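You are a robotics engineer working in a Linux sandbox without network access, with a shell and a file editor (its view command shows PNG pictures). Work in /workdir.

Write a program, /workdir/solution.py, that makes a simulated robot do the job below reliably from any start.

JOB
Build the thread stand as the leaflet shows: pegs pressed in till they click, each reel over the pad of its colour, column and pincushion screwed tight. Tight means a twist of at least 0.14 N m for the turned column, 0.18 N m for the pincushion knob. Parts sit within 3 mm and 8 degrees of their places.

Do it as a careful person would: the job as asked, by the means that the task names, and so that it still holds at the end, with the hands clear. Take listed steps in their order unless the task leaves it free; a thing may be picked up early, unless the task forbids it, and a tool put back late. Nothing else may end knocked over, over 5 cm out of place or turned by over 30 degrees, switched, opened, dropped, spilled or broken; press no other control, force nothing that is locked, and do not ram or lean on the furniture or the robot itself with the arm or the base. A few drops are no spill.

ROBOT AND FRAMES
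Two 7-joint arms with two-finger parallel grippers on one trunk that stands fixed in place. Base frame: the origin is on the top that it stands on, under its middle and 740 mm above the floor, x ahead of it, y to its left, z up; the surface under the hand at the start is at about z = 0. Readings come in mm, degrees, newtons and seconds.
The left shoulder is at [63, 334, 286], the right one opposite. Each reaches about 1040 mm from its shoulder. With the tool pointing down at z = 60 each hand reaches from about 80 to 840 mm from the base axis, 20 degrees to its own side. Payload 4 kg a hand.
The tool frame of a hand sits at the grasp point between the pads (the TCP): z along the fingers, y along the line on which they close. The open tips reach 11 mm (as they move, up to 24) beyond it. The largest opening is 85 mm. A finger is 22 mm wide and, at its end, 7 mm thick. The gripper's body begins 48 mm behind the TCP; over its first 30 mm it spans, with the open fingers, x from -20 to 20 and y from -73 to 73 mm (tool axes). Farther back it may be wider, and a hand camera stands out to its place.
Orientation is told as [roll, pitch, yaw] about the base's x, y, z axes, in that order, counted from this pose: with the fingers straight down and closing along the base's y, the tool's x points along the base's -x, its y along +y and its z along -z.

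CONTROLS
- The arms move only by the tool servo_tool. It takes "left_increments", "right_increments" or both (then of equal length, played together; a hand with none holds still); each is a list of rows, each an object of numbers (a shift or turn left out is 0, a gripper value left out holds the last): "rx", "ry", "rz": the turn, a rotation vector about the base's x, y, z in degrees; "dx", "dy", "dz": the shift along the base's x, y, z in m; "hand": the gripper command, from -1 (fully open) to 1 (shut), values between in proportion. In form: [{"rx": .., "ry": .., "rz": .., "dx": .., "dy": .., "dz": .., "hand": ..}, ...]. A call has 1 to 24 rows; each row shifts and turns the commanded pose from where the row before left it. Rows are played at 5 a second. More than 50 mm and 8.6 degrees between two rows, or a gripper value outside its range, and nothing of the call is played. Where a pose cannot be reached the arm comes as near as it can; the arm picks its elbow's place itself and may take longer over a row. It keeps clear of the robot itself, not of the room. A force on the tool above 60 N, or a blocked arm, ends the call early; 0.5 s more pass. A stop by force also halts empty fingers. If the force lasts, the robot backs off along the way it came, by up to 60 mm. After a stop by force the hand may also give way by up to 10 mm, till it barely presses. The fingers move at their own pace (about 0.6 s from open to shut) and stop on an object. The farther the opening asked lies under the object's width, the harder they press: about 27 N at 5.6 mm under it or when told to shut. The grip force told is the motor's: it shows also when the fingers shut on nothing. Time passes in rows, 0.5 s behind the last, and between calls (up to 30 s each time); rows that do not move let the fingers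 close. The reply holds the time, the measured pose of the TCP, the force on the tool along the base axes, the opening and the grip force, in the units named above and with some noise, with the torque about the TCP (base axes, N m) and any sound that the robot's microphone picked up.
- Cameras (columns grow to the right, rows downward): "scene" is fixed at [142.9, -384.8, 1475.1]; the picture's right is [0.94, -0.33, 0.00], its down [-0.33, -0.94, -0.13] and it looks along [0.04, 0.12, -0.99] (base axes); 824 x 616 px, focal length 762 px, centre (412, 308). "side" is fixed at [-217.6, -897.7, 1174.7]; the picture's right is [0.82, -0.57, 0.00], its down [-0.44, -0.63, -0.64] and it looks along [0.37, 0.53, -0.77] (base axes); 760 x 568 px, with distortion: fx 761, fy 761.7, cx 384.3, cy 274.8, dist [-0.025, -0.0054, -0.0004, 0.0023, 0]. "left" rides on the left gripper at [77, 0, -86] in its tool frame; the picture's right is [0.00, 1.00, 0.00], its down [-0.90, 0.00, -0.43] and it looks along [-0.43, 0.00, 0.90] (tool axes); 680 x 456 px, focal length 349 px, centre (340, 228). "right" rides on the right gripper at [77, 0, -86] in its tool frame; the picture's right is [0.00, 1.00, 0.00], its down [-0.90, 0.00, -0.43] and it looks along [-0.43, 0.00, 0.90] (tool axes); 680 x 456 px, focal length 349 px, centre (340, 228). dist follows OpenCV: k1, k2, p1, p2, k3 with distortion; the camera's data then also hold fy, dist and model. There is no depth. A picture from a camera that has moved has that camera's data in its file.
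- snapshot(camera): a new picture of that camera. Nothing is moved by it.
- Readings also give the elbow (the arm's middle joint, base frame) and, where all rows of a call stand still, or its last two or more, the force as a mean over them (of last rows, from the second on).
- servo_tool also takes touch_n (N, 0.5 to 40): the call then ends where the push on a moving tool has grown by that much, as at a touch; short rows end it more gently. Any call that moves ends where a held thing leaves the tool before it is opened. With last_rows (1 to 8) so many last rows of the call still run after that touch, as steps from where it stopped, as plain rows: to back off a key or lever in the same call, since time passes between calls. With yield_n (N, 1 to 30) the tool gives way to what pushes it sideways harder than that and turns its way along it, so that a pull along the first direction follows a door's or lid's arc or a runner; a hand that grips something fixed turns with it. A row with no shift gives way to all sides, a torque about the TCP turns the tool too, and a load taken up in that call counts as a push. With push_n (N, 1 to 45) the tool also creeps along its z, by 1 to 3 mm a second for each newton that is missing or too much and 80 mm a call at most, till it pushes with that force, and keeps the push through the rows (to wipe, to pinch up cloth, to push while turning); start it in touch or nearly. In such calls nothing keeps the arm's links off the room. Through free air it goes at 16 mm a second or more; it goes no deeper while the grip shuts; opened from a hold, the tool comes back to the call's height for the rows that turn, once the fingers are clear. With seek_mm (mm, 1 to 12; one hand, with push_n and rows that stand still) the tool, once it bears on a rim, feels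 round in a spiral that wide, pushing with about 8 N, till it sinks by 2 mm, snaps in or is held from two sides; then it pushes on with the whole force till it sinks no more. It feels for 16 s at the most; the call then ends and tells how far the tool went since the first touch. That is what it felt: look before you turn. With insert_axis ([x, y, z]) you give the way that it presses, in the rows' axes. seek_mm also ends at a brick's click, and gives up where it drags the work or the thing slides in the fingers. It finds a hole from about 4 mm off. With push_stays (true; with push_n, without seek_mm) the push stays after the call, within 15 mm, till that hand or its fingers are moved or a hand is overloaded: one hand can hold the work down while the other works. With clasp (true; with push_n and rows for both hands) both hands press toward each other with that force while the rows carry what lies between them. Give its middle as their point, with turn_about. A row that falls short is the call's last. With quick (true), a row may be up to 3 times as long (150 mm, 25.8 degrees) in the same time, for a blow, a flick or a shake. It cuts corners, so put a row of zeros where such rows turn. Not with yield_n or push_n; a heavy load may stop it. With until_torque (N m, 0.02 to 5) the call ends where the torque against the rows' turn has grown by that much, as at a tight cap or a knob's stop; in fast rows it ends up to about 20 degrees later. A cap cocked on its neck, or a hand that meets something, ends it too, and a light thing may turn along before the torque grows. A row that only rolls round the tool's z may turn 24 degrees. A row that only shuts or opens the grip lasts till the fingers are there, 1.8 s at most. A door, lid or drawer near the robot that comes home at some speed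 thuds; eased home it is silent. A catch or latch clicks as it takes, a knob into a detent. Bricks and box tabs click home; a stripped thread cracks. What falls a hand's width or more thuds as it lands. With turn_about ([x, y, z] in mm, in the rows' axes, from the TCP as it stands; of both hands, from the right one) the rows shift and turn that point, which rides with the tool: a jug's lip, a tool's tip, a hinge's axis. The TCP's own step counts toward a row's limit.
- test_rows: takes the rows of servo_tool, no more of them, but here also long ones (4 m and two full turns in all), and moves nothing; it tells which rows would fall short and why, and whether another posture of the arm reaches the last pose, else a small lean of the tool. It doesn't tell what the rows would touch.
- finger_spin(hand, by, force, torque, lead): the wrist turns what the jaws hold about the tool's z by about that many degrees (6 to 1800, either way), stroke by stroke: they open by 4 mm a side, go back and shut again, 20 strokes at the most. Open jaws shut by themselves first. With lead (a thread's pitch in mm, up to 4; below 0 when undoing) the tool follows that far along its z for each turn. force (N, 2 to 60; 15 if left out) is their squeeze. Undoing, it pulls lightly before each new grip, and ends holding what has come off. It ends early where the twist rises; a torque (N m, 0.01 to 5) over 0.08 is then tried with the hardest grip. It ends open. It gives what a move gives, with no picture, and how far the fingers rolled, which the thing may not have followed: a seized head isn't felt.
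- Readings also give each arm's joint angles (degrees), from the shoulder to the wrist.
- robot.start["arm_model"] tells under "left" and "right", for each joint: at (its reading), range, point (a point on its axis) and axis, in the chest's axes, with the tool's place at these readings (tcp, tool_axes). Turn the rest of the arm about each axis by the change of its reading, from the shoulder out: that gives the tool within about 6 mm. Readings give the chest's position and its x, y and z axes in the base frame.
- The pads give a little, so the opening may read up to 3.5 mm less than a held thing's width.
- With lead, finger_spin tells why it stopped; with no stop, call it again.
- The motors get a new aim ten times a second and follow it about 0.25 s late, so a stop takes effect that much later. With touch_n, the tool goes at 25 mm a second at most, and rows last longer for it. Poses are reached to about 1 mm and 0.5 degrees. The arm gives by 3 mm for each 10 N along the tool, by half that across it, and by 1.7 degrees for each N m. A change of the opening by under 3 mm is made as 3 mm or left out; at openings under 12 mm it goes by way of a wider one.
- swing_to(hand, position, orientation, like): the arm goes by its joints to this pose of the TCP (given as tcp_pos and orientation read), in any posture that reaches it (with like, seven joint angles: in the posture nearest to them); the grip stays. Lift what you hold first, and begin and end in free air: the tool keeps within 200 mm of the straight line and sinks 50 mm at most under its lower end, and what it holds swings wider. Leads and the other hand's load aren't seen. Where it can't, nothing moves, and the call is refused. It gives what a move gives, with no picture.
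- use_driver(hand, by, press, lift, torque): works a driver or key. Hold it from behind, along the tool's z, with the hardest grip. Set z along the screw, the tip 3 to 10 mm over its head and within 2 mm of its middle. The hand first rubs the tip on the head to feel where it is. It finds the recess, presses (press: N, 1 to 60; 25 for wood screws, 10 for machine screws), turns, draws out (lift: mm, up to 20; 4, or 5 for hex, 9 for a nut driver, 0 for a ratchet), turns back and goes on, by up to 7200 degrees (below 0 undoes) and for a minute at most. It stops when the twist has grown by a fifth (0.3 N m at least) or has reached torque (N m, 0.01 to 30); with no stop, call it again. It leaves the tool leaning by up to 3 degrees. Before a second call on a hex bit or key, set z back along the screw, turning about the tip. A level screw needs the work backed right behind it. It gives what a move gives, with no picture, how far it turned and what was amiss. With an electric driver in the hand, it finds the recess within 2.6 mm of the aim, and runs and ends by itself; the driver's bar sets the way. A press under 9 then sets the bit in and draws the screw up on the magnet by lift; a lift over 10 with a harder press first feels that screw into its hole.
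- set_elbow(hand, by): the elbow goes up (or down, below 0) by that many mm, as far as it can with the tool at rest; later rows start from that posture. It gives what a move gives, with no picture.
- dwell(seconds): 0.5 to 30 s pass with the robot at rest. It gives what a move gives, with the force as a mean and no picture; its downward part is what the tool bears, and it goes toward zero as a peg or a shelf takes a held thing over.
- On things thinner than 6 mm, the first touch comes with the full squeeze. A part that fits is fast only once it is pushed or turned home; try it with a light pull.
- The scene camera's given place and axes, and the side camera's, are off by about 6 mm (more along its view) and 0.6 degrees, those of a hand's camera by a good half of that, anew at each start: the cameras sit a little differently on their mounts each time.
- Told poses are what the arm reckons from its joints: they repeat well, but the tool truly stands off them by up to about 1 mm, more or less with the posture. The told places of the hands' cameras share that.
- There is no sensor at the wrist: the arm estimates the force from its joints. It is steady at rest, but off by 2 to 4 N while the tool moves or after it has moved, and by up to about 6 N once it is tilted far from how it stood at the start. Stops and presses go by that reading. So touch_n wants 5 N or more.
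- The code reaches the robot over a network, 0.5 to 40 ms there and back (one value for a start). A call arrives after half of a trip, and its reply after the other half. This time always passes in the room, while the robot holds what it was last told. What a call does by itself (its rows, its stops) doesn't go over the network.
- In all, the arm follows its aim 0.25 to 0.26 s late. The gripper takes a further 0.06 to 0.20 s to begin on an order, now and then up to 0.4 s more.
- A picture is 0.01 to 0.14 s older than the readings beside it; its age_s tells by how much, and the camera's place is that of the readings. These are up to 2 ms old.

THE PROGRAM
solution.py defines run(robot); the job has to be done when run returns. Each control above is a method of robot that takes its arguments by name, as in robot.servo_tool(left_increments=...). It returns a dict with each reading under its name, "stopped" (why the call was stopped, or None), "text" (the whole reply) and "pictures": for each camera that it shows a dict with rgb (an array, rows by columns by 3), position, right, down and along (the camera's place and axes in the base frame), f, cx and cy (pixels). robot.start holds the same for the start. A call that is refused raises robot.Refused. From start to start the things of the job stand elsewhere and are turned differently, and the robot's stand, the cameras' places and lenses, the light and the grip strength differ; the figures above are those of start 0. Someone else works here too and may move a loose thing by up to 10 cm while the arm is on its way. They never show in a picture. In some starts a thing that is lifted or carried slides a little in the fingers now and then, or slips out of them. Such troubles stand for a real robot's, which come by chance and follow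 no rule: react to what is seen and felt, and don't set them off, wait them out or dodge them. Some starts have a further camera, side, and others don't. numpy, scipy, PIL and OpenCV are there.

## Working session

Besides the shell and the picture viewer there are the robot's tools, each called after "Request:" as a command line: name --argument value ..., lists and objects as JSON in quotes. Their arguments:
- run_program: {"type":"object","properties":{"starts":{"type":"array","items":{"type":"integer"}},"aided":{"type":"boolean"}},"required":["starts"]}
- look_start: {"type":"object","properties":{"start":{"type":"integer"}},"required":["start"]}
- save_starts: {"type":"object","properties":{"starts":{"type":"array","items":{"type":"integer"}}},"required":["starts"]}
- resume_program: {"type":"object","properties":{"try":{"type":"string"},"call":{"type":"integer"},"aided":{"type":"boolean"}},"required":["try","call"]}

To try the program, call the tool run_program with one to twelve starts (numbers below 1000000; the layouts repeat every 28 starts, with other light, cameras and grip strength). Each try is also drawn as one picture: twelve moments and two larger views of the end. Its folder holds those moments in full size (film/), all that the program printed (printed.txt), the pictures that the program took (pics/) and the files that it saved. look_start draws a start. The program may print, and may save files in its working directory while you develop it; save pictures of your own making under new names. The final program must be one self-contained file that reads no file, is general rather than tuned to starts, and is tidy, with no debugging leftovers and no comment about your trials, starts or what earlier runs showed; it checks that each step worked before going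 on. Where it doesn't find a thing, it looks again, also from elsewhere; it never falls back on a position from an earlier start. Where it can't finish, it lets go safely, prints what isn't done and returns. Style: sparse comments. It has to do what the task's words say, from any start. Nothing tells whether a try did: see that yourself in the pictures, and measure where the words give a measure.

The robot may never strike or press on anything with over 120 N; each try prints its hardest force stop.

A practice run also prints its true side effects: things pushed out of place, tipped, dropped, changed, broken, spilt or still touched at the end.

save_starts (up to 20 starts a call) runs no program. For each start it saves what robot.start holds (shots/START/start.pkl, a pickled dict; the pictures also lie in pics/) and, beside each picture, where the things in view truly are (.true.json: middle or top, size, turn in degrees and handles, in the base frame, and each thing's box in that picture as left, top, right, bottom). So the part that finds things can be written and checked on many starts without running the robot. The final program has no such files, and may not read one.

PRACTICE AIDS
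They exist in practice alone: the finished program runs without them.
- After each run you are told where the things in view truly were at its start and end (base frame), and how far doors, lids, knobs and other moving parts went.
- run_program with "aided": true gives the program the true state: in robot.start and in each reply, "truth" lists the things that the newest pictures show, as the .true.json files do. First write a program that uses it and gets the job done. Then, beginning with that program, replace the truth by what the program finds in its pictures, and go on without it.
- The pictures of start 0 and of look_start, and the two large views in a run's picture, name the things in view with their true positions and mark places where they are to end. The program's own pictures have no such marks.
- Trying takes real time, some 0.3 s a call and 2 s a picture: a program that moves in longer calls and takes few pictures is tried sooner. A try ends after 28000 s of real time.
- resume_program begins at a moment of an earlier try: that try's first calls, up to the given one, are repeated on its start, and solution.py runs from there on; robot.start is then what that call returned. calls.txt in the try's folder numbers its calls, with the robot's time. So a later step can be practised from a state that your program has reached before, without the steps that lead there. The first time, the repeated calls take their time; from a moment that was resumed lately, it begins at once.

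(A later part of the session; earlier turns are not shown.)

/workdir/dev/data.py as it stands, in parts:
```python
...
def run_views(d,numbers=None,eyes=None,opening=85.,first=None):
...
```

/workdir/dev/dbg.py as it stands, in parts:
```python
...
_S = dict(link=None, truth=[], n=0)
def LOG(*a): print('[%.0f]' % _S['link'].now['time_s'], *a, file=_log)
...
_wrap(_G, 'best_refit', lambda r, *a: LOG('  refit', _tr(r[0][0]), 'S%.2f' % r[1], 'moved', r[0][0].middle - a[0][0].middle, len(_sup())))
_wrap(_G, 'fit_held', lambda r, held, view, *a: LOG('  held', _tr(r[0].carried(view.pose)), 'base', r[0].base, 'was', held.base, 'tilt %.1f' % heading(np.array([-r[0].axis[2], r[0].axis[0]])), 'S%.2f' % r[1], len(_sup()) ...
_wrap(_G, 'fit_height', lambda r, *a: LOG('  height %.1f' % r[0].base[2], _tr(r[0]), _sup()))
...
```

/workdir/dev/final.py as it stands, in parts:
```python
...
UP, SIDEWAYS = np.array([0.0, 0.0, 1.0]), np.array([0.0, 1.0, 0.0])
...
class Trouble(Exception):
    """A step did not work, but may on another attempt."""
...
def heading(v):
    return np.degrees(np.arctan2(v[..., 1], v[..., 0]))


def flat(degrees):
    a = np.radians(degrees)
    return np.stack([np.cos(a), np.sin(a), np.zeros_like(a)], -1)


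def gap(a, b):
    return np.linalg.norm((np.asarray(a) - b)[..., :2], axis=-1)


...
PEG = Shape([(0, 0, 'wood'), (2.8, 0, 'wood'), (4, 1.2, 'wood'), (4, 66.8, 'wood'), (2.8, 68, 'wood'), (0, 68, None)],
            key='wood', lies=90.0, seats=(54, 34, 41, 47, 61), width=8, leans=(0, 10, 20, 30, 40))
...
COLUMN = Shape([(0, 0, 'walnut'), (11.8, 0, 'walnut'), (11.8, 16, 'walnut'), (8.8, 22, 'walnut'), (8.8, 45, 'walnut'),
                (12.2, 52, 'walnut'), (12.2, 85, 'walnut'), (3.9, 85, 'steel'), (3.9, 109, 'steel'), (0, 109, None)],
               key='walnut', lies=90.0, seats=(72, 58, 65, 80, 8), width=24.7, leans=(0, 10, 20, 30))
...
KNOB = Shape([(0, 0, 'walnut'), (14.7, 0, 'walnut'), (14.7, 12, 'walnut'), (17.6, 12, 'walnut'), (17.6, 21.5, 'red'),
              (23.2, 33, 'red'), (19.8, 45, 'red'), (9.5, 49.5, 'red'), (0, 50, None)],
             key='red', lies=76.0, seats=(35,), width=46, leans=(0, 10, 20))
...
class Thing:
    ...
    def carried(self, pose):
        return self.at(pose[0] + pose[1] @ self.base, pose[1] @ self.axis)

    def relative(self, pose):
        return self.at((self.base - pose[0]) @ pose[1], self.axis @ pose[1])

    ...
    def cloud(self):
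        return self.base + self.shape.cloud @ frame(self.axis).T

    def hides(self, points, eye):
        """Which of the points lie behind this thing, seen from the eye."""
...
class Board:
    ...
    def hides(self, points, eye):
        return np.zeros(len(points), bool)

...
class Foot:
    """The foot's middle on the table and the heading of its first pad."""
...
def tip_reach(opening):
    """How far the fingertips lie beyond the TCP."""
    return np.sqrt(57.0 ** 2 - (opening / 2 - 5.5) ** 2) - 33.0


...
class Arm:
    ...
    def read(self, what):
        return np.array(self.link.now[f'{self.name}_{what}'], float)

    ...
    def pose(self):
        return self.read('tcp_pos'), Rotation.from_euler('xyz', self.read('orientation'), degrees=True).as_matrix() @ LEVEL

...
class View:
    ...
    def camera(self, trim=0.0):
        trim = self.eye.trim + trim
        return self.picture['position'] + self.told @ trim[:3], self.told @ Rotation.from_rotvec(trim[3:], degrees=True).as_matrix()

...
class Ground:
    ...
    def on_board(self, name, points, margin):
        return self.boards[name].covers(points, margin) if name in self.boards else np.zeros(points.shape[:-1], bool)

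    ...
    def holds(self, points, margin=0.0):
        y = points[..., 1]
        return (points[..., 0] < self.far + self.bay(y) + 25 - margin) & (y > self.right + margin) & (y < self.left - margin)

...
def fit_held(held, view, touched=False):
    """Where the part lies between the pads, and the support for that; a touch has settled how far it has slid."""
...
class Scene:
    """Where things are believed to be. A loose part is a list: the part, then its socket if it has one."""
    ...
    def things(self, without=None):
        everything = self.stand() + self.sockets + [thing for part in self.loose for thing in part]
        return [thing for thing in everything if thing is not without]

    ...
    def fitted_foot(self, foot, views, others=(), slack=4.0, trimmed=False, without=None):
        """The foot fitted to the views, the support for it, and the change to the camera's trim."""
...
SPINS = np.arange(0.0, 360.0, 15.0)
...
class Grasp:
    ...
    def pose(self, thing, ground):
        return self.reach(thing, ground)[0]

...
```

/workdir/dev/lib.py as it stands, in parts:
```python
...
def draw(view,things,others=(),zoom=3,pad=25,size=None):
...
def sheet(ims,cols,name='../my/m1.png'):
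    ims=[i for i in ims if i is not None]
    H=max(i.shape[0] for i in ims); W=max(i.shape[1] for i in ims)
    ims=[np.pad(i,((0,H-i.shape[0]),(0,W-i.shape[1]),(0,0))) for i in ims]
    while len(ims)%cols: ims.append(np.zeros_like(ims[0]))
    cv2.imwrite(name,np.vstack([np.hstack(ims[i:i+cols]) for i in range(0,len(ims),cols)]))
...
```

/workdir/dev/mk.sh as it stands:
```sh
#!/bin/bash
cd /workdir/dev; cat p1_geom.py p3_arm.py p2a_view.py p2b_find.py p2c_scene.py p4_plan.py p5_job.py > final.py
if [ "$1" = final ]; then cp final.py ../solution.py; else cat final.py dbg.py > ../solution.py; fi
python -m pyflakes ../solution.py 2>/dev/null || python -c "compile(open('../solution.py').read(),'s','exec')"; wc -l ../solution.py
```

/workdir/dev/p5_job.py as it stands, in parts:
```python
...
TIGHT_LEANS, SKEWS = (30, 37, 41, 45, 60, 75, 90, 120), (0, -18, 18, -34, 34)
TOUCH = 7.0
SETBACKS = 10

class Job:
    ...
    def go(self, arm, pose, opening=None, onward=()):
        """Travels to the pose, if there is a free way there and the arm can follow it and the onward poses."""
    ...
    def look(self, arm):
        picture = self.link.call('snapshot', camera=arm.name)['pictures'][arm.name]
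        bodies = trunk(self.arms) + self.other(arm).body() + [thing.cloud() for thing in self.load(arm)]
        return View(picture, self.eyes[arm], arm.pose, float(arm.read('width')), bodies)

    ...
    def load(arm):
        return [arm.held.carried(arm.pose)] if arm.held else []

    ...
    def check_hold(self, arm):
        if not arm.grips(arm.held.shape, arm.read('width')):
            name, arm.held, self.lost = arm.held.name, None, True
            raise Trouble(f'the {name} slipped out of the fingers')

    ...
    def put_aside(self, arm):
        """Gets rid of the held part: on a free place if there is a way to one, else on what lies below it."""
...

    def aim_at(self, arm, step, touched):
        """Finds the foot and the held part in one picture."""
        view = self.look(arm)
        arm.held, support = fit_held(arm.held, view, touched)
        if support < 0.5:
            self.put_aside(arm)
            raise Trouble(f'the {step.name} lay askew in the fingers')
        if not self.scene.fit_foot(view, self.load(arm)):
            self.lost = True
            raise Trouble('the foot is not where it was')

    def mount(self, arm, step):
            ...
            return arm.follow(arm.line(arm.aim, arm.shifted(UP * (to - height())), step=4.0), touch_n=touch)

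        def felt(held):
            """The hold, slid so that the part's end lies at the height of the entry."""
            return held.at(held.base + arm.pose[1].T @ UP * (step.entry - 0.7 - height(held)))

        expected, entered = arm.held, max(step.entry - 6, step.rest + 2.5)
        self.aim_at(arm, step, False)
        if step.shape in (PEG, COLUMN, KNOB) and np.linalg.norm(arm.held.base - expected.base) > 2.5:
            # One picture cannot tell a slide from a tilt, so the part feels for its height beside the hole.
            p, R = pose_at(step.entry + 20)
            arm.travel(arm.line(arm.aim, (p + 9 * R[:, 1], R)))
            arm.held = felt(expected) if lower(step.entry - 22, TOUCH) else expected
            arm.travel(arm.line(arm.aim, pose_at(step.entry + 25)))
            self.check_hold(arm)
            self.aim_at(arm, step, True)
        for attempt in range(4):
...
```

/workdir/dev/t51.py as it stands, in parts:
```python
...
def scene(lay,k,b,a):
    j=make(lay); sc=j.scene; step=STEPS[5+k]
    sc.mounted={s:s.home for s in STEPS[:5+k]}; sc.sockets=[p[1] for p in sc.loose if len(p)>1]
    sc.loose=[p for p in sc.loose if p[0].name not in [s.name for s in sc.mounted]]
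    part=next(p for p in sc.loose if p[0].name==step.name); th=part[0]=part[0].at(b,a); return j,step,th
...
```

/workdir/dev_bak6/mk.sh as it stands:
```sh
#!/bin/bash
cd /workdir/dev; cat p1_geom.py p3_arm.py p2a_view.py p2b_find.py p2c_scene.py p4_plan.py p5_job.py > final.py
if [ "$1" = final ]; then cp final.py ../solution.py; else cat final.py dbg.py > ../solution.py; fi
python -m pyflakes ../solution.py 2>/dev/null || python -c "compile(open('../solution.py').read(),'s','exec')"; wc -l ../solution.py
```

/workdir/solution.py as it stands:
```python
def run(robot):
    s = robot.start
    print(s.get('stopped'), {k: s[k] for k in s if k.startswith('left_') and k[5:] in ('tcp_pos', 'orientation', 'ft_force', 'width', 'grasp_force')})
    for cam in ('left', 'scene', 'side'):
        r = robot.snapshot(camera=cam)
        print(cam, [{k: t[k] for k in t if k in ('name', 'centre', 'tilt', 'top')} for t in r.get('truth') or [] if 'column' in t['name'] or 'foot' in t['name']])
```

```bash
cd /workdir; cp keep/solution_043.py solution.py; cat dev/held.py | head -60; cat dev/lib.py | head -60; grep -h "  held column" runs/0[2-4]*/log.txt | awk '{for(i=1;i<=NF;i++) if($i ~ /^S0|^S1/) print substr($i,2)}' | sort -n | awk '{a[NR]=$1} END{print NR, a[1], a[int(NR*.05)], a[int(NR*.25)], a[int(NR*.5)], a[int(NR*.75)], a[NR]}'; cat runs/045_start423/pics/386_left.json
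```

```text
exec(open('lib.py').read())
import re
SH={s.name:s.shape for s in STEPS}
def held_views(pattern,name='peg',first=True):
    """Records of the first held fit after each carry: view, assumed hold, true middle, true tilt."""
    out=[]
    for d in sorted(glob.glob('../runs/'+pattern)):
        L=open(d+'/log.txt').read().splitlines(); trims={}; w=46; fresh=False
        for i,l in enumerate(L):
            m=re.search(r'trim (\w+) \[(.*?)\]',l)
            if m: trims[m[1]]=np.array(m[2].split(),float)
            m=re.search(r'grasp \w+ spin \S+ lean (\S+)',l)
            if m: lean=float(m[1])
            m=re.search(r'carried.* w ([\d.]+)',l)
            if m: w=float(m[1]); fresh=True
            m=re.search(r'held (.*?) \[(.*?)\] t\S+ err \[(.*?)\] tt(\d+) base \[(.*?)\] was \[(.*?)\] tilt (\S+) S(\S+)',l)
            if m and fresh and name in m[1]:
                fresh=False
                n=int(L[i-1].split()[-2]); eyes,(v,)=run_views(os.path.basename(d),[n],opening=w)
                v.eye.trim=trims[v.name]; mid,err,base,was=(np.array(m[k].split(),float) for k in (2,3,5,6))
                ax=v.pose[1].T@UP if 'carried [' in L[i-2] or 1 else 0
                ax=unit(ax*[1,0,1])
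                out.append((d[-3:]+':%d'%n,v,Thing(m[1],SH[m[1]],was,ax),mid-err,int(m[4]),float(m[8]),err))
    return out
import time,sys,os
for f in ('p1_geom','p3_arm','p2a_view','p2b_find','p2c_scene','p4_plan','data','truthlib'):
    if os.path.exists(f+'.py'): exec(compile(open(f+'.py').read(),f+'.py','exec'))
np.set_printoptions(precision=2,suppress=True,linewidth=200)
class _A:
    def __init__(s,y): s.shoulder=np.array([60.,y,286.])
BODIES=trunk([_A(330),_A(-330)])
def make_views(shots):
    eyes={'left':Eye(),'right':Eye()}; out=[]
    for sh in shots:
        v=View(sh['cam'],eyes[sh['hand']],sh['pose'],sh['opening'],BODIES); v.tag=sh['tag']; v.name=sh['hand']; v.truth=sh['truth']; out.append(v)
    return eyes,out
def draw(view,things,others=(),zoom=3,pad=25,size=None):
    P=[]
    for t in things:
        p,_=t.contour(view.camera()[0],1.5); P.append(p[view.sees(p,[*things,*others])])
    uv=view.project(np.concatenate(P))
    if len(uv)<3: return None
    lo=np.maximum(uv.min(0)-pad,0).astype(int); hi=np.minimum(uv.max(0)+pad,view.size).astype(int)
    if size: zoom=size/(hi-lo).max()
    im=cv2.resize(view.picture['rgb'][lo[1]:hi[1],lo[0]:hi[0],::-1],None,fx=zoom,fy=zoom,interpolation=cv2.INTER_CUBIC)
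    for q in (uv-lo+.5)*zoom-.5: cv2.circle(im,tuple((q*16).round().astype(int)),14,(255,0,255),-1,cv2.LINE_AA,4)
    return im
def sheet(ims,cols,name='../my/m1.png'):
    ims=[i for i in ims if i is not None]
    H=max(i.shape[0] for i in ims); W=max(i.shape[1] for i in ims)
    ims=[np.pad(i,((0,H-i.shape[0]),(0,W-i.shape[1]),(0,0))) for i in ims]
    while len(ims)%cols: ims.append(np.zeros_like(ims[0]))
    cv2.imwrite(name,np.vstack([np.hstack(ims[i:i+cols]) for i in range(0,len(ims),cols)]))
def calibrated(s,shots):
    W=pickle.load(open('worlds.pkl','rb'))[s]
    eyes,views=make_views(shots)
    for h in eyes: eyes[h].trim=W['trim'][h].copy()
    return eyes,views
55 0.60 0.61 0.72 0.78 0.83 0.98
{"position": [355.5, 80.4, 229.5], "right": [-0.7027, -0.7115, 0.0031], "down": [-0.6381, 0.6321, 0.4396], "along": [-0.3148, 0.3069, -0.8983], "f": 349.0, "cx": 340.0, "cy": 228.0, "age_s": 0.044}
```

```bash
cd /workdir/dev; cat data.py | head -60; grep -h "  held " ../runs/0[0-4]*/log.txt | grep err | wc -l; for n in peg column knob dish reel; do echo $n $(grep -l "  held.*$n.*err" ../runs/*/log.txt | wc -l) $(grep -h "  held.*$n.*err" ../runs/*/log.txt | wc -l) $(grep -h "  held.*$n" ../runs/*/log.txt | wc -l); done; ls ../runs | cut -c1-3 | uniq -c | tr '\n' ' '; du -sh ../runs
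```

```text
import glob,pickle,re
def load_runs(pattern='../runs/009_start*'):
    out={}
    for d in sorted(glob.glob(pattern)):
        try: D=pickle.load(open(d+'/shots.pkl','rb'))
        except Exception: continue
        s=int(re.search(r'start(\d+)',d).group(1))
        for sh in D['shots']:
            sh['cam']['rgb']=cv2.imdecode(sh['png'],1)[:,:,::-1].copy()
        out[s]=D['shots']
    return out
def merged_truth(shots):
    th={}
    for sh in shots:
        for t in sh['truth']:
            th[(t['name'],round(t['centre'][1]/10) if 'peg' in t['name'] else 0)]=t
    return list(th.values())
def old_view(f,eye,opening=85.):
    o=pickle.load(open(f'../runs/{f}.pkl','rb')); h,c=list(o['pictures'].items())[0]
    Rc=np.column_stack([c['right'],c['down'],c['along']]); Rt=Rc@np.column_stack([[0,1,0],[-.903,0,-.4297],[-.4297,0,.903]]).T
    v=View(c,eye,(c['position']-Rt@[77,0,-86.5],Rt),opening,BODIES); v.tag=f.split('/')[1]; v.name=h; v.truth=o['truth']; return v
import json
def run_views(d,numbers=None,eyes=None,opening=85.,first=None):
    eyes=eyes or {'left':Eye(),'right':Eye()}; out=[]
    fs=[f for f in sorted(glob.glob(f'../runs/{d}/pics/*.json'),key=lambda f:int(os.path.basename(f).split('_')[0])) if not os.path.basename(f).startswith('000') and 'true' not in f]
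    if numbers is not None: fs=[fs[i-1] for i in numbers if i<=len(fs)]
    for f in fs:
        c=json.load(open(f)); h=os.path.basename(f)[:-5].split('_')[1]
        c={k:(np.array(v) if isinstance(v,list) else v) for k,v in c.items()}
        c['rgb']=cv2.imread(f[:-5]+'.png')[:,:,::-1].copy()
        Rc=np.column_stack([c['right'],c['down'],c['along']]); Rt=Rc@np.column_stack([[0,1,0],[-.903,0,-.4297],[-.4297,0,.903]]).T
        v=View(c,eyes[h],(c['position']-Rt@[77,0,-86.5],Rt),opening,BODIES); v.tag=os.path.basename(f)[:-5]; v.name=h; out.append(v)
    return eyes,out
830
peg 65 351 428
column 43 73 89
knob 38 51 63
dish 35 35 47
reel 57 320 390
      1 003       1 004       1 005       1 006       1 007       3 008      12 009       3 010      10 011       1 012       1 013      10 014      12 015       1 016      10 017      10 018      10 019       1 020       1 021       1 022       1 023       8 024       1 025      10 026      10 027       1 028       1 029       1 030       1 031       3 032       4 033       1 034       1 035       1 036       1 037       1 038      12 039       4 040       4 041       3 042      12 043       8 044       8 045       1 046       1 047       1 048       1 049 5.2G	../runs
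```

```bash
cd /workdir; grep -h "  held " runs/0[1-4]*/log.txt | grep -v "put_down" | python3 -c "
import sys,re,numpy as np
rows=[]
for l in sys.stdin:
    m=re.search(r'held (.*?) \[(.*?)\] t([\d.]+)(?: err \[(.*?)\] tt(\d+))? base \[(.*?)\] was \[(.*?)\] tilt (\S+) S(\S+)',l)
    if not m: continue
    b,w=(np.array(m[k].split(),float) for k in (6,7))
    if np.linalg.norm(b-w)>2.5 and float(m[3])<45: rows.append((m[1].split()[-1],np.round(b-w,1).tolist(),m[3],m[4],m[5],m[9]))
for r in sorted(rows): print(*r)
" | awk '$1!="reel"' | cut -c1-100 | head -70
```

```text
column [-5.8, 1.2, -0.4] 4.6 -2.9 -0.3 -0.8 1 0.63
column [-2.1, 0.4, 3.1] 2.8  0.9  0.5 -0.4 3 0.91
column [-1.3, -0.5, 3.7] 1.1  0.4  0.9 -4.3 1 0.64
column [-1.0, 0.1, 3.2] 1.9 -2.1  0.6 -0.3 1 0.89
column [0.6, 0.2, 2.5] 0.1 None None 0.83
column [2.5, 1.0, -0.1] 1.4  0.9 -0.7 -1.1 1 0.66
column [2.7, -0.2, 0.8] 2.0  0.5 -1.3 -1.4 2 0.74
column [2.9, -0.1, 1.1] 2.2  0.2 -0.9 -0.4 2 0.78
column [3.8, 0.3, 1.8] 5.5 -1.6  0.1 -1.9 4 0.58
column [4.9, 0.7, -0.4] 3.8 None None 0.72
column [5.0, 0.0, 0.3] 4.3 -2.3 -0.2 -1.5 4 0.69
dish [1.8, -0.3, 9.4] 0.4 None None 0.88
knob [-5.1, 0.4, 4.3] 0.2 -3.1 -0.8 -7.4 31 0.44
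knob [2.6, 0.7, -0.1] 1.8  0.5 -0.7  0.3 3 0.59
knob [3.6, -0.6, 0.2] 1.1 -0.1  1.2 -0.3 3 0.64
peg [-16.0, 0.3, 0.1] 20.0 -4.6 -2.   1.5 1 0.63
peg [-14.9, -0.0, -13.4] 19.3 None None 0.55
peg [-8.6, 0.1, 14.6] 9.7 None None 0.71
peg [-6.8, -1.2, 8.1] 8.5  0.6  1.3 -7.9 2 0.78
peg [-6.7, -0.3, 15.2] 0.3  0.3 -0.6 -2.1 1 0.92
peg [-6.6, 1.0, 11.6] 7.7  -2.3   0.9 -11.6 0 0.71
peg [-6.2, 1.1, 12.1] 6.5   0.2  -2.6 -12.8 0 0.62
peg [-5.8, -0.2, 10.5] 5.8   2.1  -0.  -10.8 1 0.71
peg [-4.2, 0.0, -2.5] 4.4 None None 0.70
peg [-3.4, 0.5, 2.8] 0.9  0.5 -0.8 -4.3 178 0.60
peg [-3.1, 0.4, -1.1] 3.6 -1.2  0.7  0.8 1 0.63
peg [-2.8, -0.2, 7.6] 2.1 None None 0.93
peg [-2.6, -0.9, -1.4] 1.1 -0.3  0.6  1.3 2 0.72
peg [-2.5, -0.3, 7.3] 1.4  0.9  0.6 -8.9 1 0.88
peg [-1.9, -0.1, 2.1] 2.0  0.2 -2.4 -0.5 1 0.92
peg [-1.6, -0.7, 3.8] 0.8 -0.4  1.1 -4.8 0 0.76
peg [-1.6, 0.1, 2.9] 0.4  0.4  0.5 -3.5 0 0.93
peg [-1.1, -1.0, 2.8] 0.6  0.1  0.9 -3.5 0 0.87
peg [-0.8, -0.6, 3.8] 2.1 -0.8 -1.2 -3.9 0 0.91
peg [-0.6, -0.3, -2.9] 1.8  1.1 -2.5  2.8 1 0.66
peg [0.1, -1.0, 3.2] 1.4 -0.4  2.1 -3.1 1 0.81
peg [0.8, -1.3, -3.1] 0.6 1.8 0.3 2.7 0 0.73
peg [0.9, 0.8, -3.6] 0.6 -1.1 -2.   2.5 1 0.83
peg [1.6, -1.2, 16.7] 1.1  -2.    1.1 -17.2 0 0.59
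peg [1.9, 0.9, -3.9] 1.6 -1.4 -1.8  3.6 0 0.77
peg [2.1, 1.3, -0.7] 2.1  0.8 -0.8  0.1 3 0.88
peg [2.3, 0.2, 2.5] 0.6  1.1  0.6 -0.9 1 0.88
peg [5.7, 1.6, 0.7] 5.6 None None 0.79
peg [15.1, -0.2, 11.5] 20.0 None None 0.65
```

```bash
cd /workdir/dev; cat > t58.py <<'E'
exec(open('lib.py').read())
eyes,V=run_views('045_start423',list(range(1,18)))
print([v.tag for v in V])
sc=Scene(); foot=Foot([299,135,0],-155)
cal=[v for v in V if v.tag in('041_left','045_left','051_left')]
for slack in (7.,2.):
    foot,s,trim=sc.fitted_foot(foot,cal,slack=slack,trimmed=True); eyes['left'].trim=eyes['left'].trim+trim
print(foot.base,foot.turn,s,eyes['left'].trim)
fs=sorted((os.path.basename(f)[:-5] for f in glob.glob('../runs/045_start423/pics/*.json') if not os.path.basename(f).startswith('000')),key=lambda f:int(f.split('_')[0]))
_,H=run_views('045_start423',[fs.index(n)+1 for n in('386_left','390_left')],eyes,24.9)
held=Thing('column',COLUMN,[0,0,72+tip_reach(24.7)-12],-UP); ims=[]
for v,t in zip(H,(False,True)):
    _f=fit; log=[]
    def fit(b,*a,**k):
        x,s=_f(b,*a,**k); r=b(x)[0].relative(v.pose); log.append((r,s)); return x,s
    r,s=fit_held(held,v,t); fit=_f
    print(v.tag,r.base,s)
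    for r_,s_ in sorted(log,key=lambda e:-e[1])[:5]+log[:1]: print('   ',r_.base,'tilt %.1f'%heading(np.array([-r_.axis[2],r_.axis[0]])),'S %.2f'%s_)
    ims+=[draw(v,[log[0][0].carried(v.pose)],size=600),draw(v,[r.carried(v.pose)],size=600)]
sheet(ims,4)
E
python t58.py
```

```text
['010_left', '014_left', '017_left', '020_left', '022_right', '026_right', '028_right', '030_right', '033_left', '036_left', '041_left', '045_left', '051_left', '058_right', '061_right', '066_right', '071_right']
[299.53 135.42   0.  ] -154.7992052596203 0.9313958352137993 [ 0.23 -1.67  3.63  0.13  0.18  0.1 ]
386_left [-6.51 -0.4  84.01] 0.6758215703985526
    [-6.51 -0.4  84.01] tilt 5.4 S 0.72
    [-7.44 -0.42 87.25] tilt 6.1 S 0.68
    [-22.55   0.21  94.84] tilt 19.3 S 0.68
    [-8.36 -0.4  92.72] tilt 6.7 S 0.65
    [-22.78   0.08  82.84] tilt 19.3 S 0.64
    [ 0.51 -0.37 84.7 ] tilt -0.3 S 0.46
390_left [-15.23  -0.46  82.48] 0.5208655414224425
    [-15.23  -0.46  82.48] tilt 11.9 S 0.56
    [-6.22 -0.26 83.75] tilt 5.2 S 0.56
    [-25.45  -0.06  78.96] tilt 20.9 S 0.49
    [16.06 -0.43 82.1 ] tilt -12.5 S 0.49
    [ 1.02  0.03 83.59] tilt -0.5 S 0.48
    [ 1.02  0.03 83.59] tilt -0.5 S 0.48
```

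View /workdir/my/m1.png

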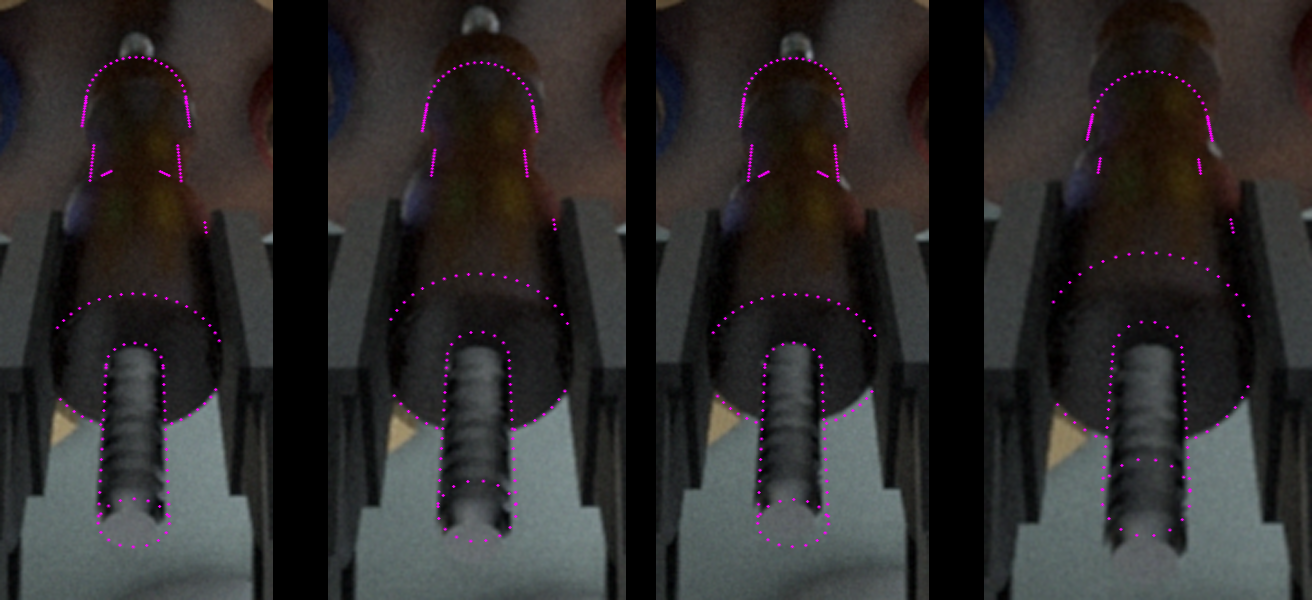

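```bash
cd /workdir; python3 - <<'E'
import re,glob,numpy as np,collections
# last touch-call of each successful mount: believed base height and whether it was stopped by touch
out=collections.defaultdict(list)
for f in sorted(glob.glob('runs/0[1-4]*/log.txt')):
    L=open(f).read().splitlines(); cur=None
    for i,l in enumerate(L):
        m=re.search(r'  held (.*?) \[(.*?)\] t([\d.]+).* base \[(.*?)\] was',l)
        if m and float(m[3])<15 and i+1<len(L) and ' foot ' in L[i+1]:
            calls=[]
            for k in L[i+2:i+9]:
                if 'touch_n' in k and 'servo_tool' in k: calls.append(k)
                elif 'test_rows' in k: continue
                else: break
            nxt=L[i+2+len(calls)] if i+2+len(calls)<len(L) else ''
            b=np.array(m[4].split(),float)
            if calls and abs(b[0])<4 and (m[1] in('column','knob')) and 'finger_spin' in nxt:
                z=float(re.search(r'\} \[(.*?)\]',calls[-1])[1].split()[2]); out[m[1]].append((round(z-b[2],1),'changed' in calls[-1]))
for k,v in out.items():
    h=np.array([a for a,_ in v]); t=np.array([b for _,b in v]); print(k,len(v),'touched',t.sum(),'heights touched',np.percentile(h[t],[0,10,50,90,100]),'untouched',h[~t])
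E
```

```text
column 26 touched 6 heights touched [25.2 25.4 25.7 26.1 26.2] untouched [25.4 25.6 25.9 26.1 25.6 25.9 25.6 25.4 25.4 25.5 25.8 26.3 26.1 25.3
 25.3 26.7 25.3 25.1 25.7 26.3]
knob 27 touched 19 heights touched [129.4  129.9  130.3  130.52 130.8 ] untouched [130.2 130.3 130.5 130.4 129.9 130.4 130.3 129.9]
```

```bash
cd /workdir/dev; cat ed.py; python - <<'E'
exec(open('ed.py').read())
s=open('p5_job.py').read()
old=s[s.index("    def aim_at(self"):s.index("        if support < 0.5:\n            self.put_aside(arm)\n            raise Trouble(f'the {step.name} lay askew")]
new='''    def look_aside(self, arm, view):
        """Shows the held part against plain ground and comes back; None if there is no way there."""
        start, ground, eye = arm.aim, self.scene.ground, view.camera()[0] + UP * 60
        rays = self.load(arm)[0].cloud() - view.camera()[0]
        behind = eye - rays * eye[2] / rays[:, 2:]

        def clutter(shift):
            points = behind + shift
            covered = [thing.hides(points, eye + shift) for thing in self.scene.things()]
            return np.any([*covered, ground.on_board('wood', points, 10), ~ground.holds(points, 30)], 0).mean() + gap(shift, 0) / 1000

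        for shift in sorted((flat(turn) * reach for turn in SPINS[::2] for reach in (90, 150, 210)), key=clutter)[:8]:
            if self.go(arm, (start[0] + shift + UP * 60, start[1])):
                view = self.look(arm)
                if not self.go(arm, start):
                    raise Trouble('there is no way back to the stand')
                self.check_hold(arm)
                return view
        return None

    def aim_at(self, arm, step, touched):
        """Finds the foot and the held part in one picture; if that leaves doubt about the part, it looks again."""
        view = self.look(arm)
        held, support = fit_held(arm.held, view, touched)
        if step.shape in SLENDER and (support < 0.7 or np.linalg.norm(held.base - arm.held.base) > 2.5):
            held, support = fit_held(arm.held, self.look_aside(arm, view) or view, touched)
        arm.held = held
'''
s=s.replace(old,new).replace("if step.shape in (PEG, COLUMN, KNOB) and np.linalg","if step.shape in SLENDER and np.linalg").replace("TOUCH = 7.0\n","SLENDER = PEG, COLUMN, KNOB\nTOUCH = 7.0\n")
open('p5_job.py','w').write(s)
E
./mk.sh; cat > force.py <<'E'

# ---- always take the second look, and keep the pictures with the truth
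_aim = Job.aim_at; _rec = []
def _a(self, arm, step, touched):
    if step.shape in SLENDER and not touched:
        pair = []
        _look = Job.look
        def lk(s, a):
            v = _look(s, a); pair.append(dict(picture={k: x for k, x in v.picture.items()}, pose=v.pose, opening=v.opening, trim=v.eye.trim.copy(), tints=v.eye.tints.astype(np.float32), level=v.eye.level,
                                              truth=_S['truth'])); return v
        Job.look = lk
        try:
            view = self.look(arm); t0 = self.link.now['time_s']; v2 = self.look_aside(arm, view)
            LOG('ASIDE', step.name, v2 and v2.pose[0] - view.pose[0], '%.1f s' % (self.link.now['time_s'] - t0))
        finally: Job.look = _look
        _rec.append(dict(name=step.name, base=arm.held.base, axis=arm.held.axis, views=pair)); pickle.dump(_rec, open('aside.pkl', 'wb'))
    return _aim(self, arm, step, touched)
Job.aim_at = _a
E
cat force.py >> ../solution.py; python -m py_compile ../solution.py && echo ok
```

```text
def sub(f, pairs):
    s=open(f).read()
    for a,b in pairs:
        assert s.count(a)==1,(f,a,s.count(a))
        s=s.replace(a,b)
    open(f,'w').write(s)
def between(f,a,b,new):
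    s=open(f).read(); i=s.index(a); j=s.index(b,i) if b else len(s); open(f,'w').write(s[:i]+new+s[j:])
2144 ../solution.py
ok
```

Request:
run_program --starts '[423,402,409,403,408,404]' --aided true

```text
start 423: the program ran to its end; ended at 940 s after 460 calls; force stops 0; side effects: none; picture: runs/050_start423/film.png
truly, at the start (base frame, mm): thread stand foot middle [299.0, 135.0, 18.0], turned -65.0 degrees; red cotton reel middle [292.0, 510.0, 31.0], turned 12.0 degrees; yellow cotton reel middle [156.0, 530.0, 23.0], turned -125.0 degrees; green cotton reel middle [296.0, 276.0, 31.0], turned -26.0 degrees; blue cotton reel middle [162.0, 356.0, 16.0], turned 95.0 degrees; white cotton reel middle [147.0, 441.0, 23.0], turned 33.0 degrees; pin dish middle [319.0, -264.0, 16.0], turned 177.0 degrees; wooden peg middle [225.0, -30.0, 42.0], turned -90.0 degrees; wooden peg middle [225.0, -80.0, 42.0], turned -90.0 degrees; wooden peg middle [225.0, -130.0, 42.0], turned -90.0 degrees; wooden peg middle [225.0, -180.0, 42.0], turned -90.0 degrees; wooden peg middle [225.0, -230.0, 42.0], turned -90.0 degrees; turned column middle [300.0, -30.0, 63.0], turned -90.0 degrees; pincushion knob middle [344.0, -98.0, 33.0], turned -113.0 degrees; thread stand leaflet middle [589.0, 220.0, 133.0], turned -93.0 degrees; reel board middle [330.0, 400.0, 9.0], turned -90.0 degrees
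truly, at the end (base frame, mm): thread stand foot middle [299.0, 135.0, 18.0], turned -65.0 degrees; red cotton reel middle [250.0, 111.0, 56.0], turned -55.0 degrees; yellow cotton reel middle [306.0, 80.0, 56.0], turned 132.0 degrees; green cotton reel middle [354.0, 125.0, 56.0], turned -29.0 degrees; blue cotton reel middle [327.0, 183.0, 56.0], turned 154.0 degrees; white cotton reel middle [262.0, 175.0, 56.0], turned 23.0 degrees; pin dish middle [300.0, 134.0, 115.0], turned -157.0 degrees; wooden peg middle [250.0, 111.0, 56.0], turned -88.0 degrees; wooden peg middle [306.0, 80.0, 56.0], turned -92.0 degrees; wooden peg middle [354.0, 124.0, 56.0], turned -93.0 degrees; wooden peg middle [326.0, 183.0, 56.0], turned -56.0 degrees; wooden peg middle [262.0, 175.0, 56.0], turned -60.0 degrees; turned column middle [299.0, 135.0, 77.0], turned -85.0 degrees; pincushion knob middle [299.0, 135.0, 148.0], turned -87.0 degrees; reel board middle [330.0, 400.0, 9.0], turned -90.0 degrees; thread stand board middle [331.0, -130.0, 12.0], turned -90.0 degrees
Setback: the blue reel is not where it was.
The thread stand is built.
sim 940 s, real 1579 s

start 402: the program ran to its end; ended at 945 s after 466 calls; force stops 0; side effects: none; picture: runs/050_start402/film.png
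truly, at the start (base frame, mm): thread stand foot middle [232.0, 253.0, 18.0], turned -180.0 degrees; red cotton reel middle [279.0, 529.0, 31.0], turned -8.0 degrees; yellow cotton reel middle [51.0, 611.0, 15.0], turned -97.0 degrees; green cotton reel middle [260.0, 635.0, 31.0], turned -19.0 degrees; blue cotton reel middle [11.0, 534.0, 23.0], turned -46.0 degrees; white cotton reel middle [164.0, 523.0, 31.0], turned 116.0 degrees; pin dish middle [215.0, -108.0, 16.0], turned -90.0 degrees; wooden peg middle [125.0, 70.0, 42.0], turned -90.0 degrees; wooden peg middle [125.0, 20.0, 42.0], turned -90.0 degrees; wooden peg middle [125.0, -30.0, 42.0], turned -90.0 degrees; wooden peg middle [125.0, -80.0, 42.0], turned -90.0 degrees; wooden peg middle [125.0, -130.0, 42.0], turned -90.0 degrees; turned column middle [200.0, 70.0, 63.0], turned -90.0 degrees; pincushion knob middle [229.0, -13.0, 33.0], turned 151.0 degrees; thread stand leaflet middle [484.0, 240.0, 133.0], turned -89.0 degrees; reel board middle [224.0, 534.0, 9.0], turned -90.0 degrees
truly, at the end (base frame, mm): thread stand foot middle [232.0, 253.0, 18.0], turned -180.0 degrees; red cotton reel middle [231.0, 307.0, 56.0], turned -53.0 degrees; yellow cotton reel middle [179.0, 269.0, 56.0], turned 150.0 degrees; green cotton reel middle [199.0, 208.0, 56.0], turned -77.0 degrees; blue cotton reel middle [264.0, 208.0, 56.0], turned -157.0 degrees; white cotton reel middle [284.0, 269.0, 56.0], turned 82.0 degrees; pin dish middle [232.0, 252.0, 115.0], turned -83.0 degrees; wooden peg middle [232.0, 308.0, 56.0], turned -98.0 degrees; wooden peg middle [180.0, 269.0, 56.0], turned -48.0 degrees; wooden peg middle [200.0, 208.0, 56.0], turned -17.0 degrees; wooden peg middle [264.0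, 208.0, 56.0], turned -67.0 degrees; wooden peg middle [284.0, 270.0, 56.0], turned -48.0 degrees; turned column middle [232.0, 253.0, 77.0], turned -90.0 degrees; pincushion knob middle [232.0, 253.0, 148.0], turned 163.0 degrees; reel board middle [224.0, 534.0, 9.0], turned -90.0 degrees; thread stand board middle [229.0, -30.0, 12.0], turned -90.0 degrees
Setback: the fingers did not get hold of the red reel.
The thread stand is built.
sim 945 s, real 1554 s

start 409: the program ran to its end; ended at 904 s after 436 calls; force stops 0; side effects: none; picture: runs/050_start409/film.png
truly, at the start (base frame, mm): thread stand foot middle [285.0, -68.0, 18.0], turned 46.0 degrees; red cotton reel middle [401.0, 110.0, 31.0], turned -81.0 degrees; yellow cotton reel middle [222.0, 373.0, 15.0], turned 178.0 degrees; green cotton reel middle [293.0, 361.0, 23.0], turned -176.0 degrees; blue cotton reel middle [150.0, 143.0, 23.0], turned 164.0 degrees; white cotton reel middle [265.0, 267.0, 31.0], turned -122.0 degrees; pin dish middle [314.0, -479.0, 14.0], turned -89.0 degrees; wooden peg middle [225.0, -230.0, 42.0], turned -90.0 degrees; wooden peg middle [225.0, -280.0, 42.0], turned -90.0 degrees; wooden peg middle [225.0, -330.0, 42.0], turned -90.0 degrees; wooden peg middle [225.0, -380.0, 42.0], turned -90.0 degrees; wooden peg middle [225.0, -430.0, 42.0], turned -90.0 degrees; turned column middle [300.0, -230.0, 63.0], turned -90.0 degrees; pincushion knob middle [371.0, -283.0, 33.0], turned 178.0 degrees; thread stand leaflet middle [586.0, 17.0, 133.0], turned -87.0 degrees; thread stand board middle [330.0, -330.0, 12.0], turned -90.0 degrees
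truly, at the end (base frame, mm): thread stand foot middle [285.0, -68.0, 18.0], turned 46.0 degrees; red cotton reel middle [325.0, -106.0, 56.0], turned -86.0 degrees; yellow cotton reel middle [333.0, -42.0, 56.0], turned -44.0 degrees; green cotton reel middle [276.0, -14.0, 56.0], turned 154.0 degrees; blue cotton reel middle [231.0, -61.0, 56.0], turned 150.0 degrees; white cotton reel middle [262.0, -117.0, 56.0], turned -179.0 degrees; pin dish middle [286.0, -69.0, 115.0], turned -33.0 degrees; wooden peg middle [325.0, -106.0, 56.0], turned -104.0 degrees; wooden peg middle [334.0, -42.0, 56.0], turned -78.0 degrees; wooden peg middle [276.0, -14.0, 56.0], turned -78.0 degrees; wooden peg middle [231.0, -61.0, 56.0], turned -41.0 degrees; wooden peg middle [261.0, -118.0, 56.0], turned -30.0 degrees; turned column middle [285.0, -68.0, 77.0], turned -89.0 degrees; pincushion knob middle [285.0, -68.0, 148.0], turned -137.0 degrees; thread stand board middle [330.0, -330.0, 12.0], turned -90.0 degrees; reel board middle [330.0, 200.0, 9.0], turned -90.0 degrees
The thread stand is built.
sim 904 s, real 1551 s

start 403: the program ran to its end; ended at 1012 s after 508 calls; force stops 0; side effects: none; picture: runs/050_start403/film.png
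truly, at the start (base frame, mm): thread stand foot middle [267.0, -110.0, 18.0], turned -66.0 degrees; red cotton reel middle [237.0, 160.0, 31.0], turned 29.0 degrees; yellow cotton reel middle [122.0, 121.0, 23.0], turned 65.0 degrees; green cotton reel middle [307.0, 302.0, 23.0], turned -121.0 degrees; blue cotton reel middle [111.0, 42.0, 23.0], turned 178.0 degrees; white cotton reel middle [129.0, 239.0, 26.0], turned 124.0 degrees; pin dish middle [265.0, -458.0, 16.0], turned -90.0 degrees; wooden peg middle [175.0, -280.0, 42.0], turned -90.0 degrees; wooden peg middle [175.0, -330.0, 42.0], turned -90.0 degrees; wooden peg middle [175.0, -380.0, 42.0], turned -90.0 degrees; wooden peg middle [175.0, -430.0, 42.0], turned -90.0 degrees; wooden peg middle [175.0, -480.0, 42.0], turned -90.0 degrees; turned column middle [250.0, -280.0, 63.0], turned -90.0 degrees; pincushion knob middle [336.0, -366.0, 33.0], turned -110.0 degrees; thread stand leaflet middle [548.0, -94.0, 133.0], turned -86.0 degrees; thread stand board middle [280.0, -380.0, 12.0], turned -90.0 degrees
truly, at the end (base frame, mm): thread stand foot middle [267.0, -110.0, 18.0], turned -66.0 degrees; red cotton reel middle [217.0, -132.0, 56.0], turned 18.0 degrees; yellow cotton reel middle [273.0, -165.0, 56.0], turned 38.0 degrees; green cotton reel middle [320.0, -122.0, 56.0], turned 166.0 degrees; blue cotton reel middle [295.0, -63.0, 56.0], turned 118.0 degrees; white cotton reel middle [230.0, -70.0, 56.0], turned -153.0 degrees; pin dish middle [267.0, -110.0, 115.0], turned -35.0 degrees; wooden peg middle [216.0, -132.0, 56.0], turned -94.0 degrees; wooden peg middle [272.0, -165.0, 56.0], turned -139.0 degrees; wooden peg middle [230.0, -69.0, 56.0], turned -120.0 degrees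; wooden peg middle [321.0, -122.0, 56.0], turned -99.0 degrees; wooden peg middle [295.0, -63.0, 56.0], turned -4.0 degrees; turned column middle [267.0, -110.0, 77.0], turned -82.0 degrees; pincushion knob middle [267.0, -110.0, 148.0], turned -62.0 degrees; thread stand board middle [280.0, -378.0, 12.0], turned -90.0 degrees; reel board middle [280.0, 150.0, 9.0], turned -90.0 degrees
Setback: the fingers did not get hold of the peg.
Setback: the left arm stopped in row 8 (left hand): the held thing left the tool.
The thread stand is built.
sim 1012 s, real 1614 s

start 408: the program ran to its end; ended at 1000 s after 518 calls; force stops 0; side effects: none; picture: runs/050_start408/film.png
truly, at the start (base frame, mm): thread stand foot middle [254.0, 206.0, 18.0], turned -85.0 degrees; red cotton reel middle [236.0, 616.0, 15.0], turned 3.0 degrees; yellow cotton reel middle [115.0, 532.0, 23.0], turned 170.0 degrees; green cotton reel middle [237.0, 447.0, 31.0], turned 6.0 degrees; blue cotton reel middle [162.0, 370.0, 31.0], turned 103.0 degrees; white cotton reel middle [109.0, 441.0, 23.0], turned -103.0 degrees; pin dish middle [249.0, -210.0, 16.0], turned 96.0 degrees; wooden peg middle [175.0, 20.0, 42.0], turned -90.0 degrees; wooden peg middle [175.0, -30.0, 42.0], turned -90.0 degrees; wooden peg middle [175.0, -80.0, 42.0], turned -90.0 degrees; wooden peg middle [175.0, -130.0, 42.0], turned -90.0 degrees; wooden peg middle [175.0, -180.0, 42.0], turned -90.0 degrees; turned column middle [250.0, 20.0, 63.0], turned -90.0 degrees; pincushion knob middle [340.0, -97.0, 33.0], turned 50.0 degrees; thread stand board middle [280.0, -80.0, 12.0], turned -90.0 degrees; thread stand leaflet middle [543.0, 309.0, 133.0], turned -94.0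 degrees
truly, at the end (base frame, mm): thread stand foot middle [254.0, 206.0, 18.0], turned -85.0 degrees; red cotton reel middle [199.0, 201.0, 56.0], turned -120.0 degrees; yellow cotton reel middle [241.0, 153.0, 56.0], turned 106.0 degrees; green cotton reel middle [301.0, 178.0, 56.0], turned -1.0 degrees; blue cotton reel middle [295.0, 243.0, 56.0], turned 158.0 degrees; white cotton reel middle [232.0, 257.0, 56.0], turned -150.0 degrees; pin dish middle [254.0, 206.0, 115.0], turned 136.0 degrees; wooden peg middle [199.0, 201.0, 56.0], turned -71.0 degrees; wooden peg middle [241.0, 152.0, 56.0], turned -80.0 degrees; wooden peg middle [301.0, 178.0, 56.0], turned -85.0 degrees; wooden peg middle [295.0, 242.0, 56.0], turned -80.0 degrees; wooden peg middle [232.0, 257.0, 56.0], turned -78.0 degrees; turned column middle [254.0, 206.0, 77.0], turned -76.0 degrees; pincushion knob middle [254.0, 206.0, 148.0], turned 87.0 degrees; reel board middle [280.0, 450.0, 9.0], turned -90.0 degrees; thread stand board middle [280.0, -81.0, 12.0], turned -90.0 degrees
Setback: the left arm stopped in row 8 (left hand): the held thing left the tool.
The thread stand is built.
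sim 1000 s, real 1621 s

start 404: the program ran to its end; ended at 966 s after 504 calls; force stops 0; side effects: none; picture: runs/050_start404/film.png
truly, at the start (base frame, mm): thread stand foot middle [357.0, -144.0, 18.0], turned -9.0 degrees; red cotton reel middle [296.0, 192.0, 31.0], turned -13.0 degrees; yellow cotton reel middle [269.0, 123.0, 31.0], turned -169.0 degrees; green cotton reel middle [371.0, 261.0, 23.0], turned 104.0 degrees; blue cotton reel middle [137.0, -9.0, 23.0], turned -25.0 degrees; white cotton reel middle [144.0, 205.0, 23.0], turned -14.0 degrees; pin dish middle [315.0, -508.0, 16.0], turned -90.0 degrees; wooden peg middle [225.0, -330.0, 42.0], turned -90.0 degrees; wooden peg middle [225.0, -380.0, 42.0], turned -90.0 degrees; wooden peg middle [225.0, -430.0, 42.0], turned -90.0 degrees; wooden peg middle [225.0, -480.0, 42.0], turned -90.0 degrees; wooden peg middle [225.0, -530.0, 42.0], turned -90.0 degrees; turned column middle [300.0, -330.0, 63.0], turned -90.0 degrees; pincushion knob middle [395.0, -335.0, 33.0], turned -107.0 degrees; thread stand board middle [330.0, -430.0, 12.0], turned -90.0 degrees; thread stand leaflet middle [587.0, -214.0, 133.0], turned -92.0 degrees
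truly, at the end (base frame, mm): thread stand foot middle [357.0, -144.0, 18.0], turned -9.0 degrees; red cotton reel middle [348.0, -198.0, 56.0], turned -24.0 degrees; yellow cotton reel middle [405.0, -169.0, 56.0], turned -178.0 degrees; green cotton reel middle [396.0, -106.0, 56.0], turned -7.0 degrees; blue cotton reel middle [332.0, -96.0, 56.0], turned 179.0 degrees; white cotton reel middle [303.0, -152.0, 56.0], turned -53.0 degrees; pin dish middle [357.0, -144.0, 115.0], turned -46.0 degrees; wooden peg middle [348.0, -199.0, 56.0], turned -85.0 degrees; wooden peg middle [406.0, -169.0, 56.0], turned -75.0 degrees; wooden peg middle [396.0, -105.0, 56.0], turned -36.0 degrees; wooden peg middle [332.0, -95.0, 56.0], turned -12.0 degrees; wooden peg middle [303.0, -153.0, 56.0], turned -26.0 degrees; turned column middle [357.0, -144.0, 77.0], turned -63.0 degrees; pincushion knob middle [357.0, -144.0, 148.0], turned -66.0 degrees; thread stand board middle [329.0, -430.0, 12.0], turned -90.0 degrees; reel board middle [330.0, 100.0, 9.0], turned -90.0 degrees
Setback: the left arm stopped in row 7 (left hand): the held thing left the tool.
Setback: the left arm stopped in row 7 (left hand): the held thing left the tool.
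The thread stand is built.
sim 966 s, real 1629 s
```

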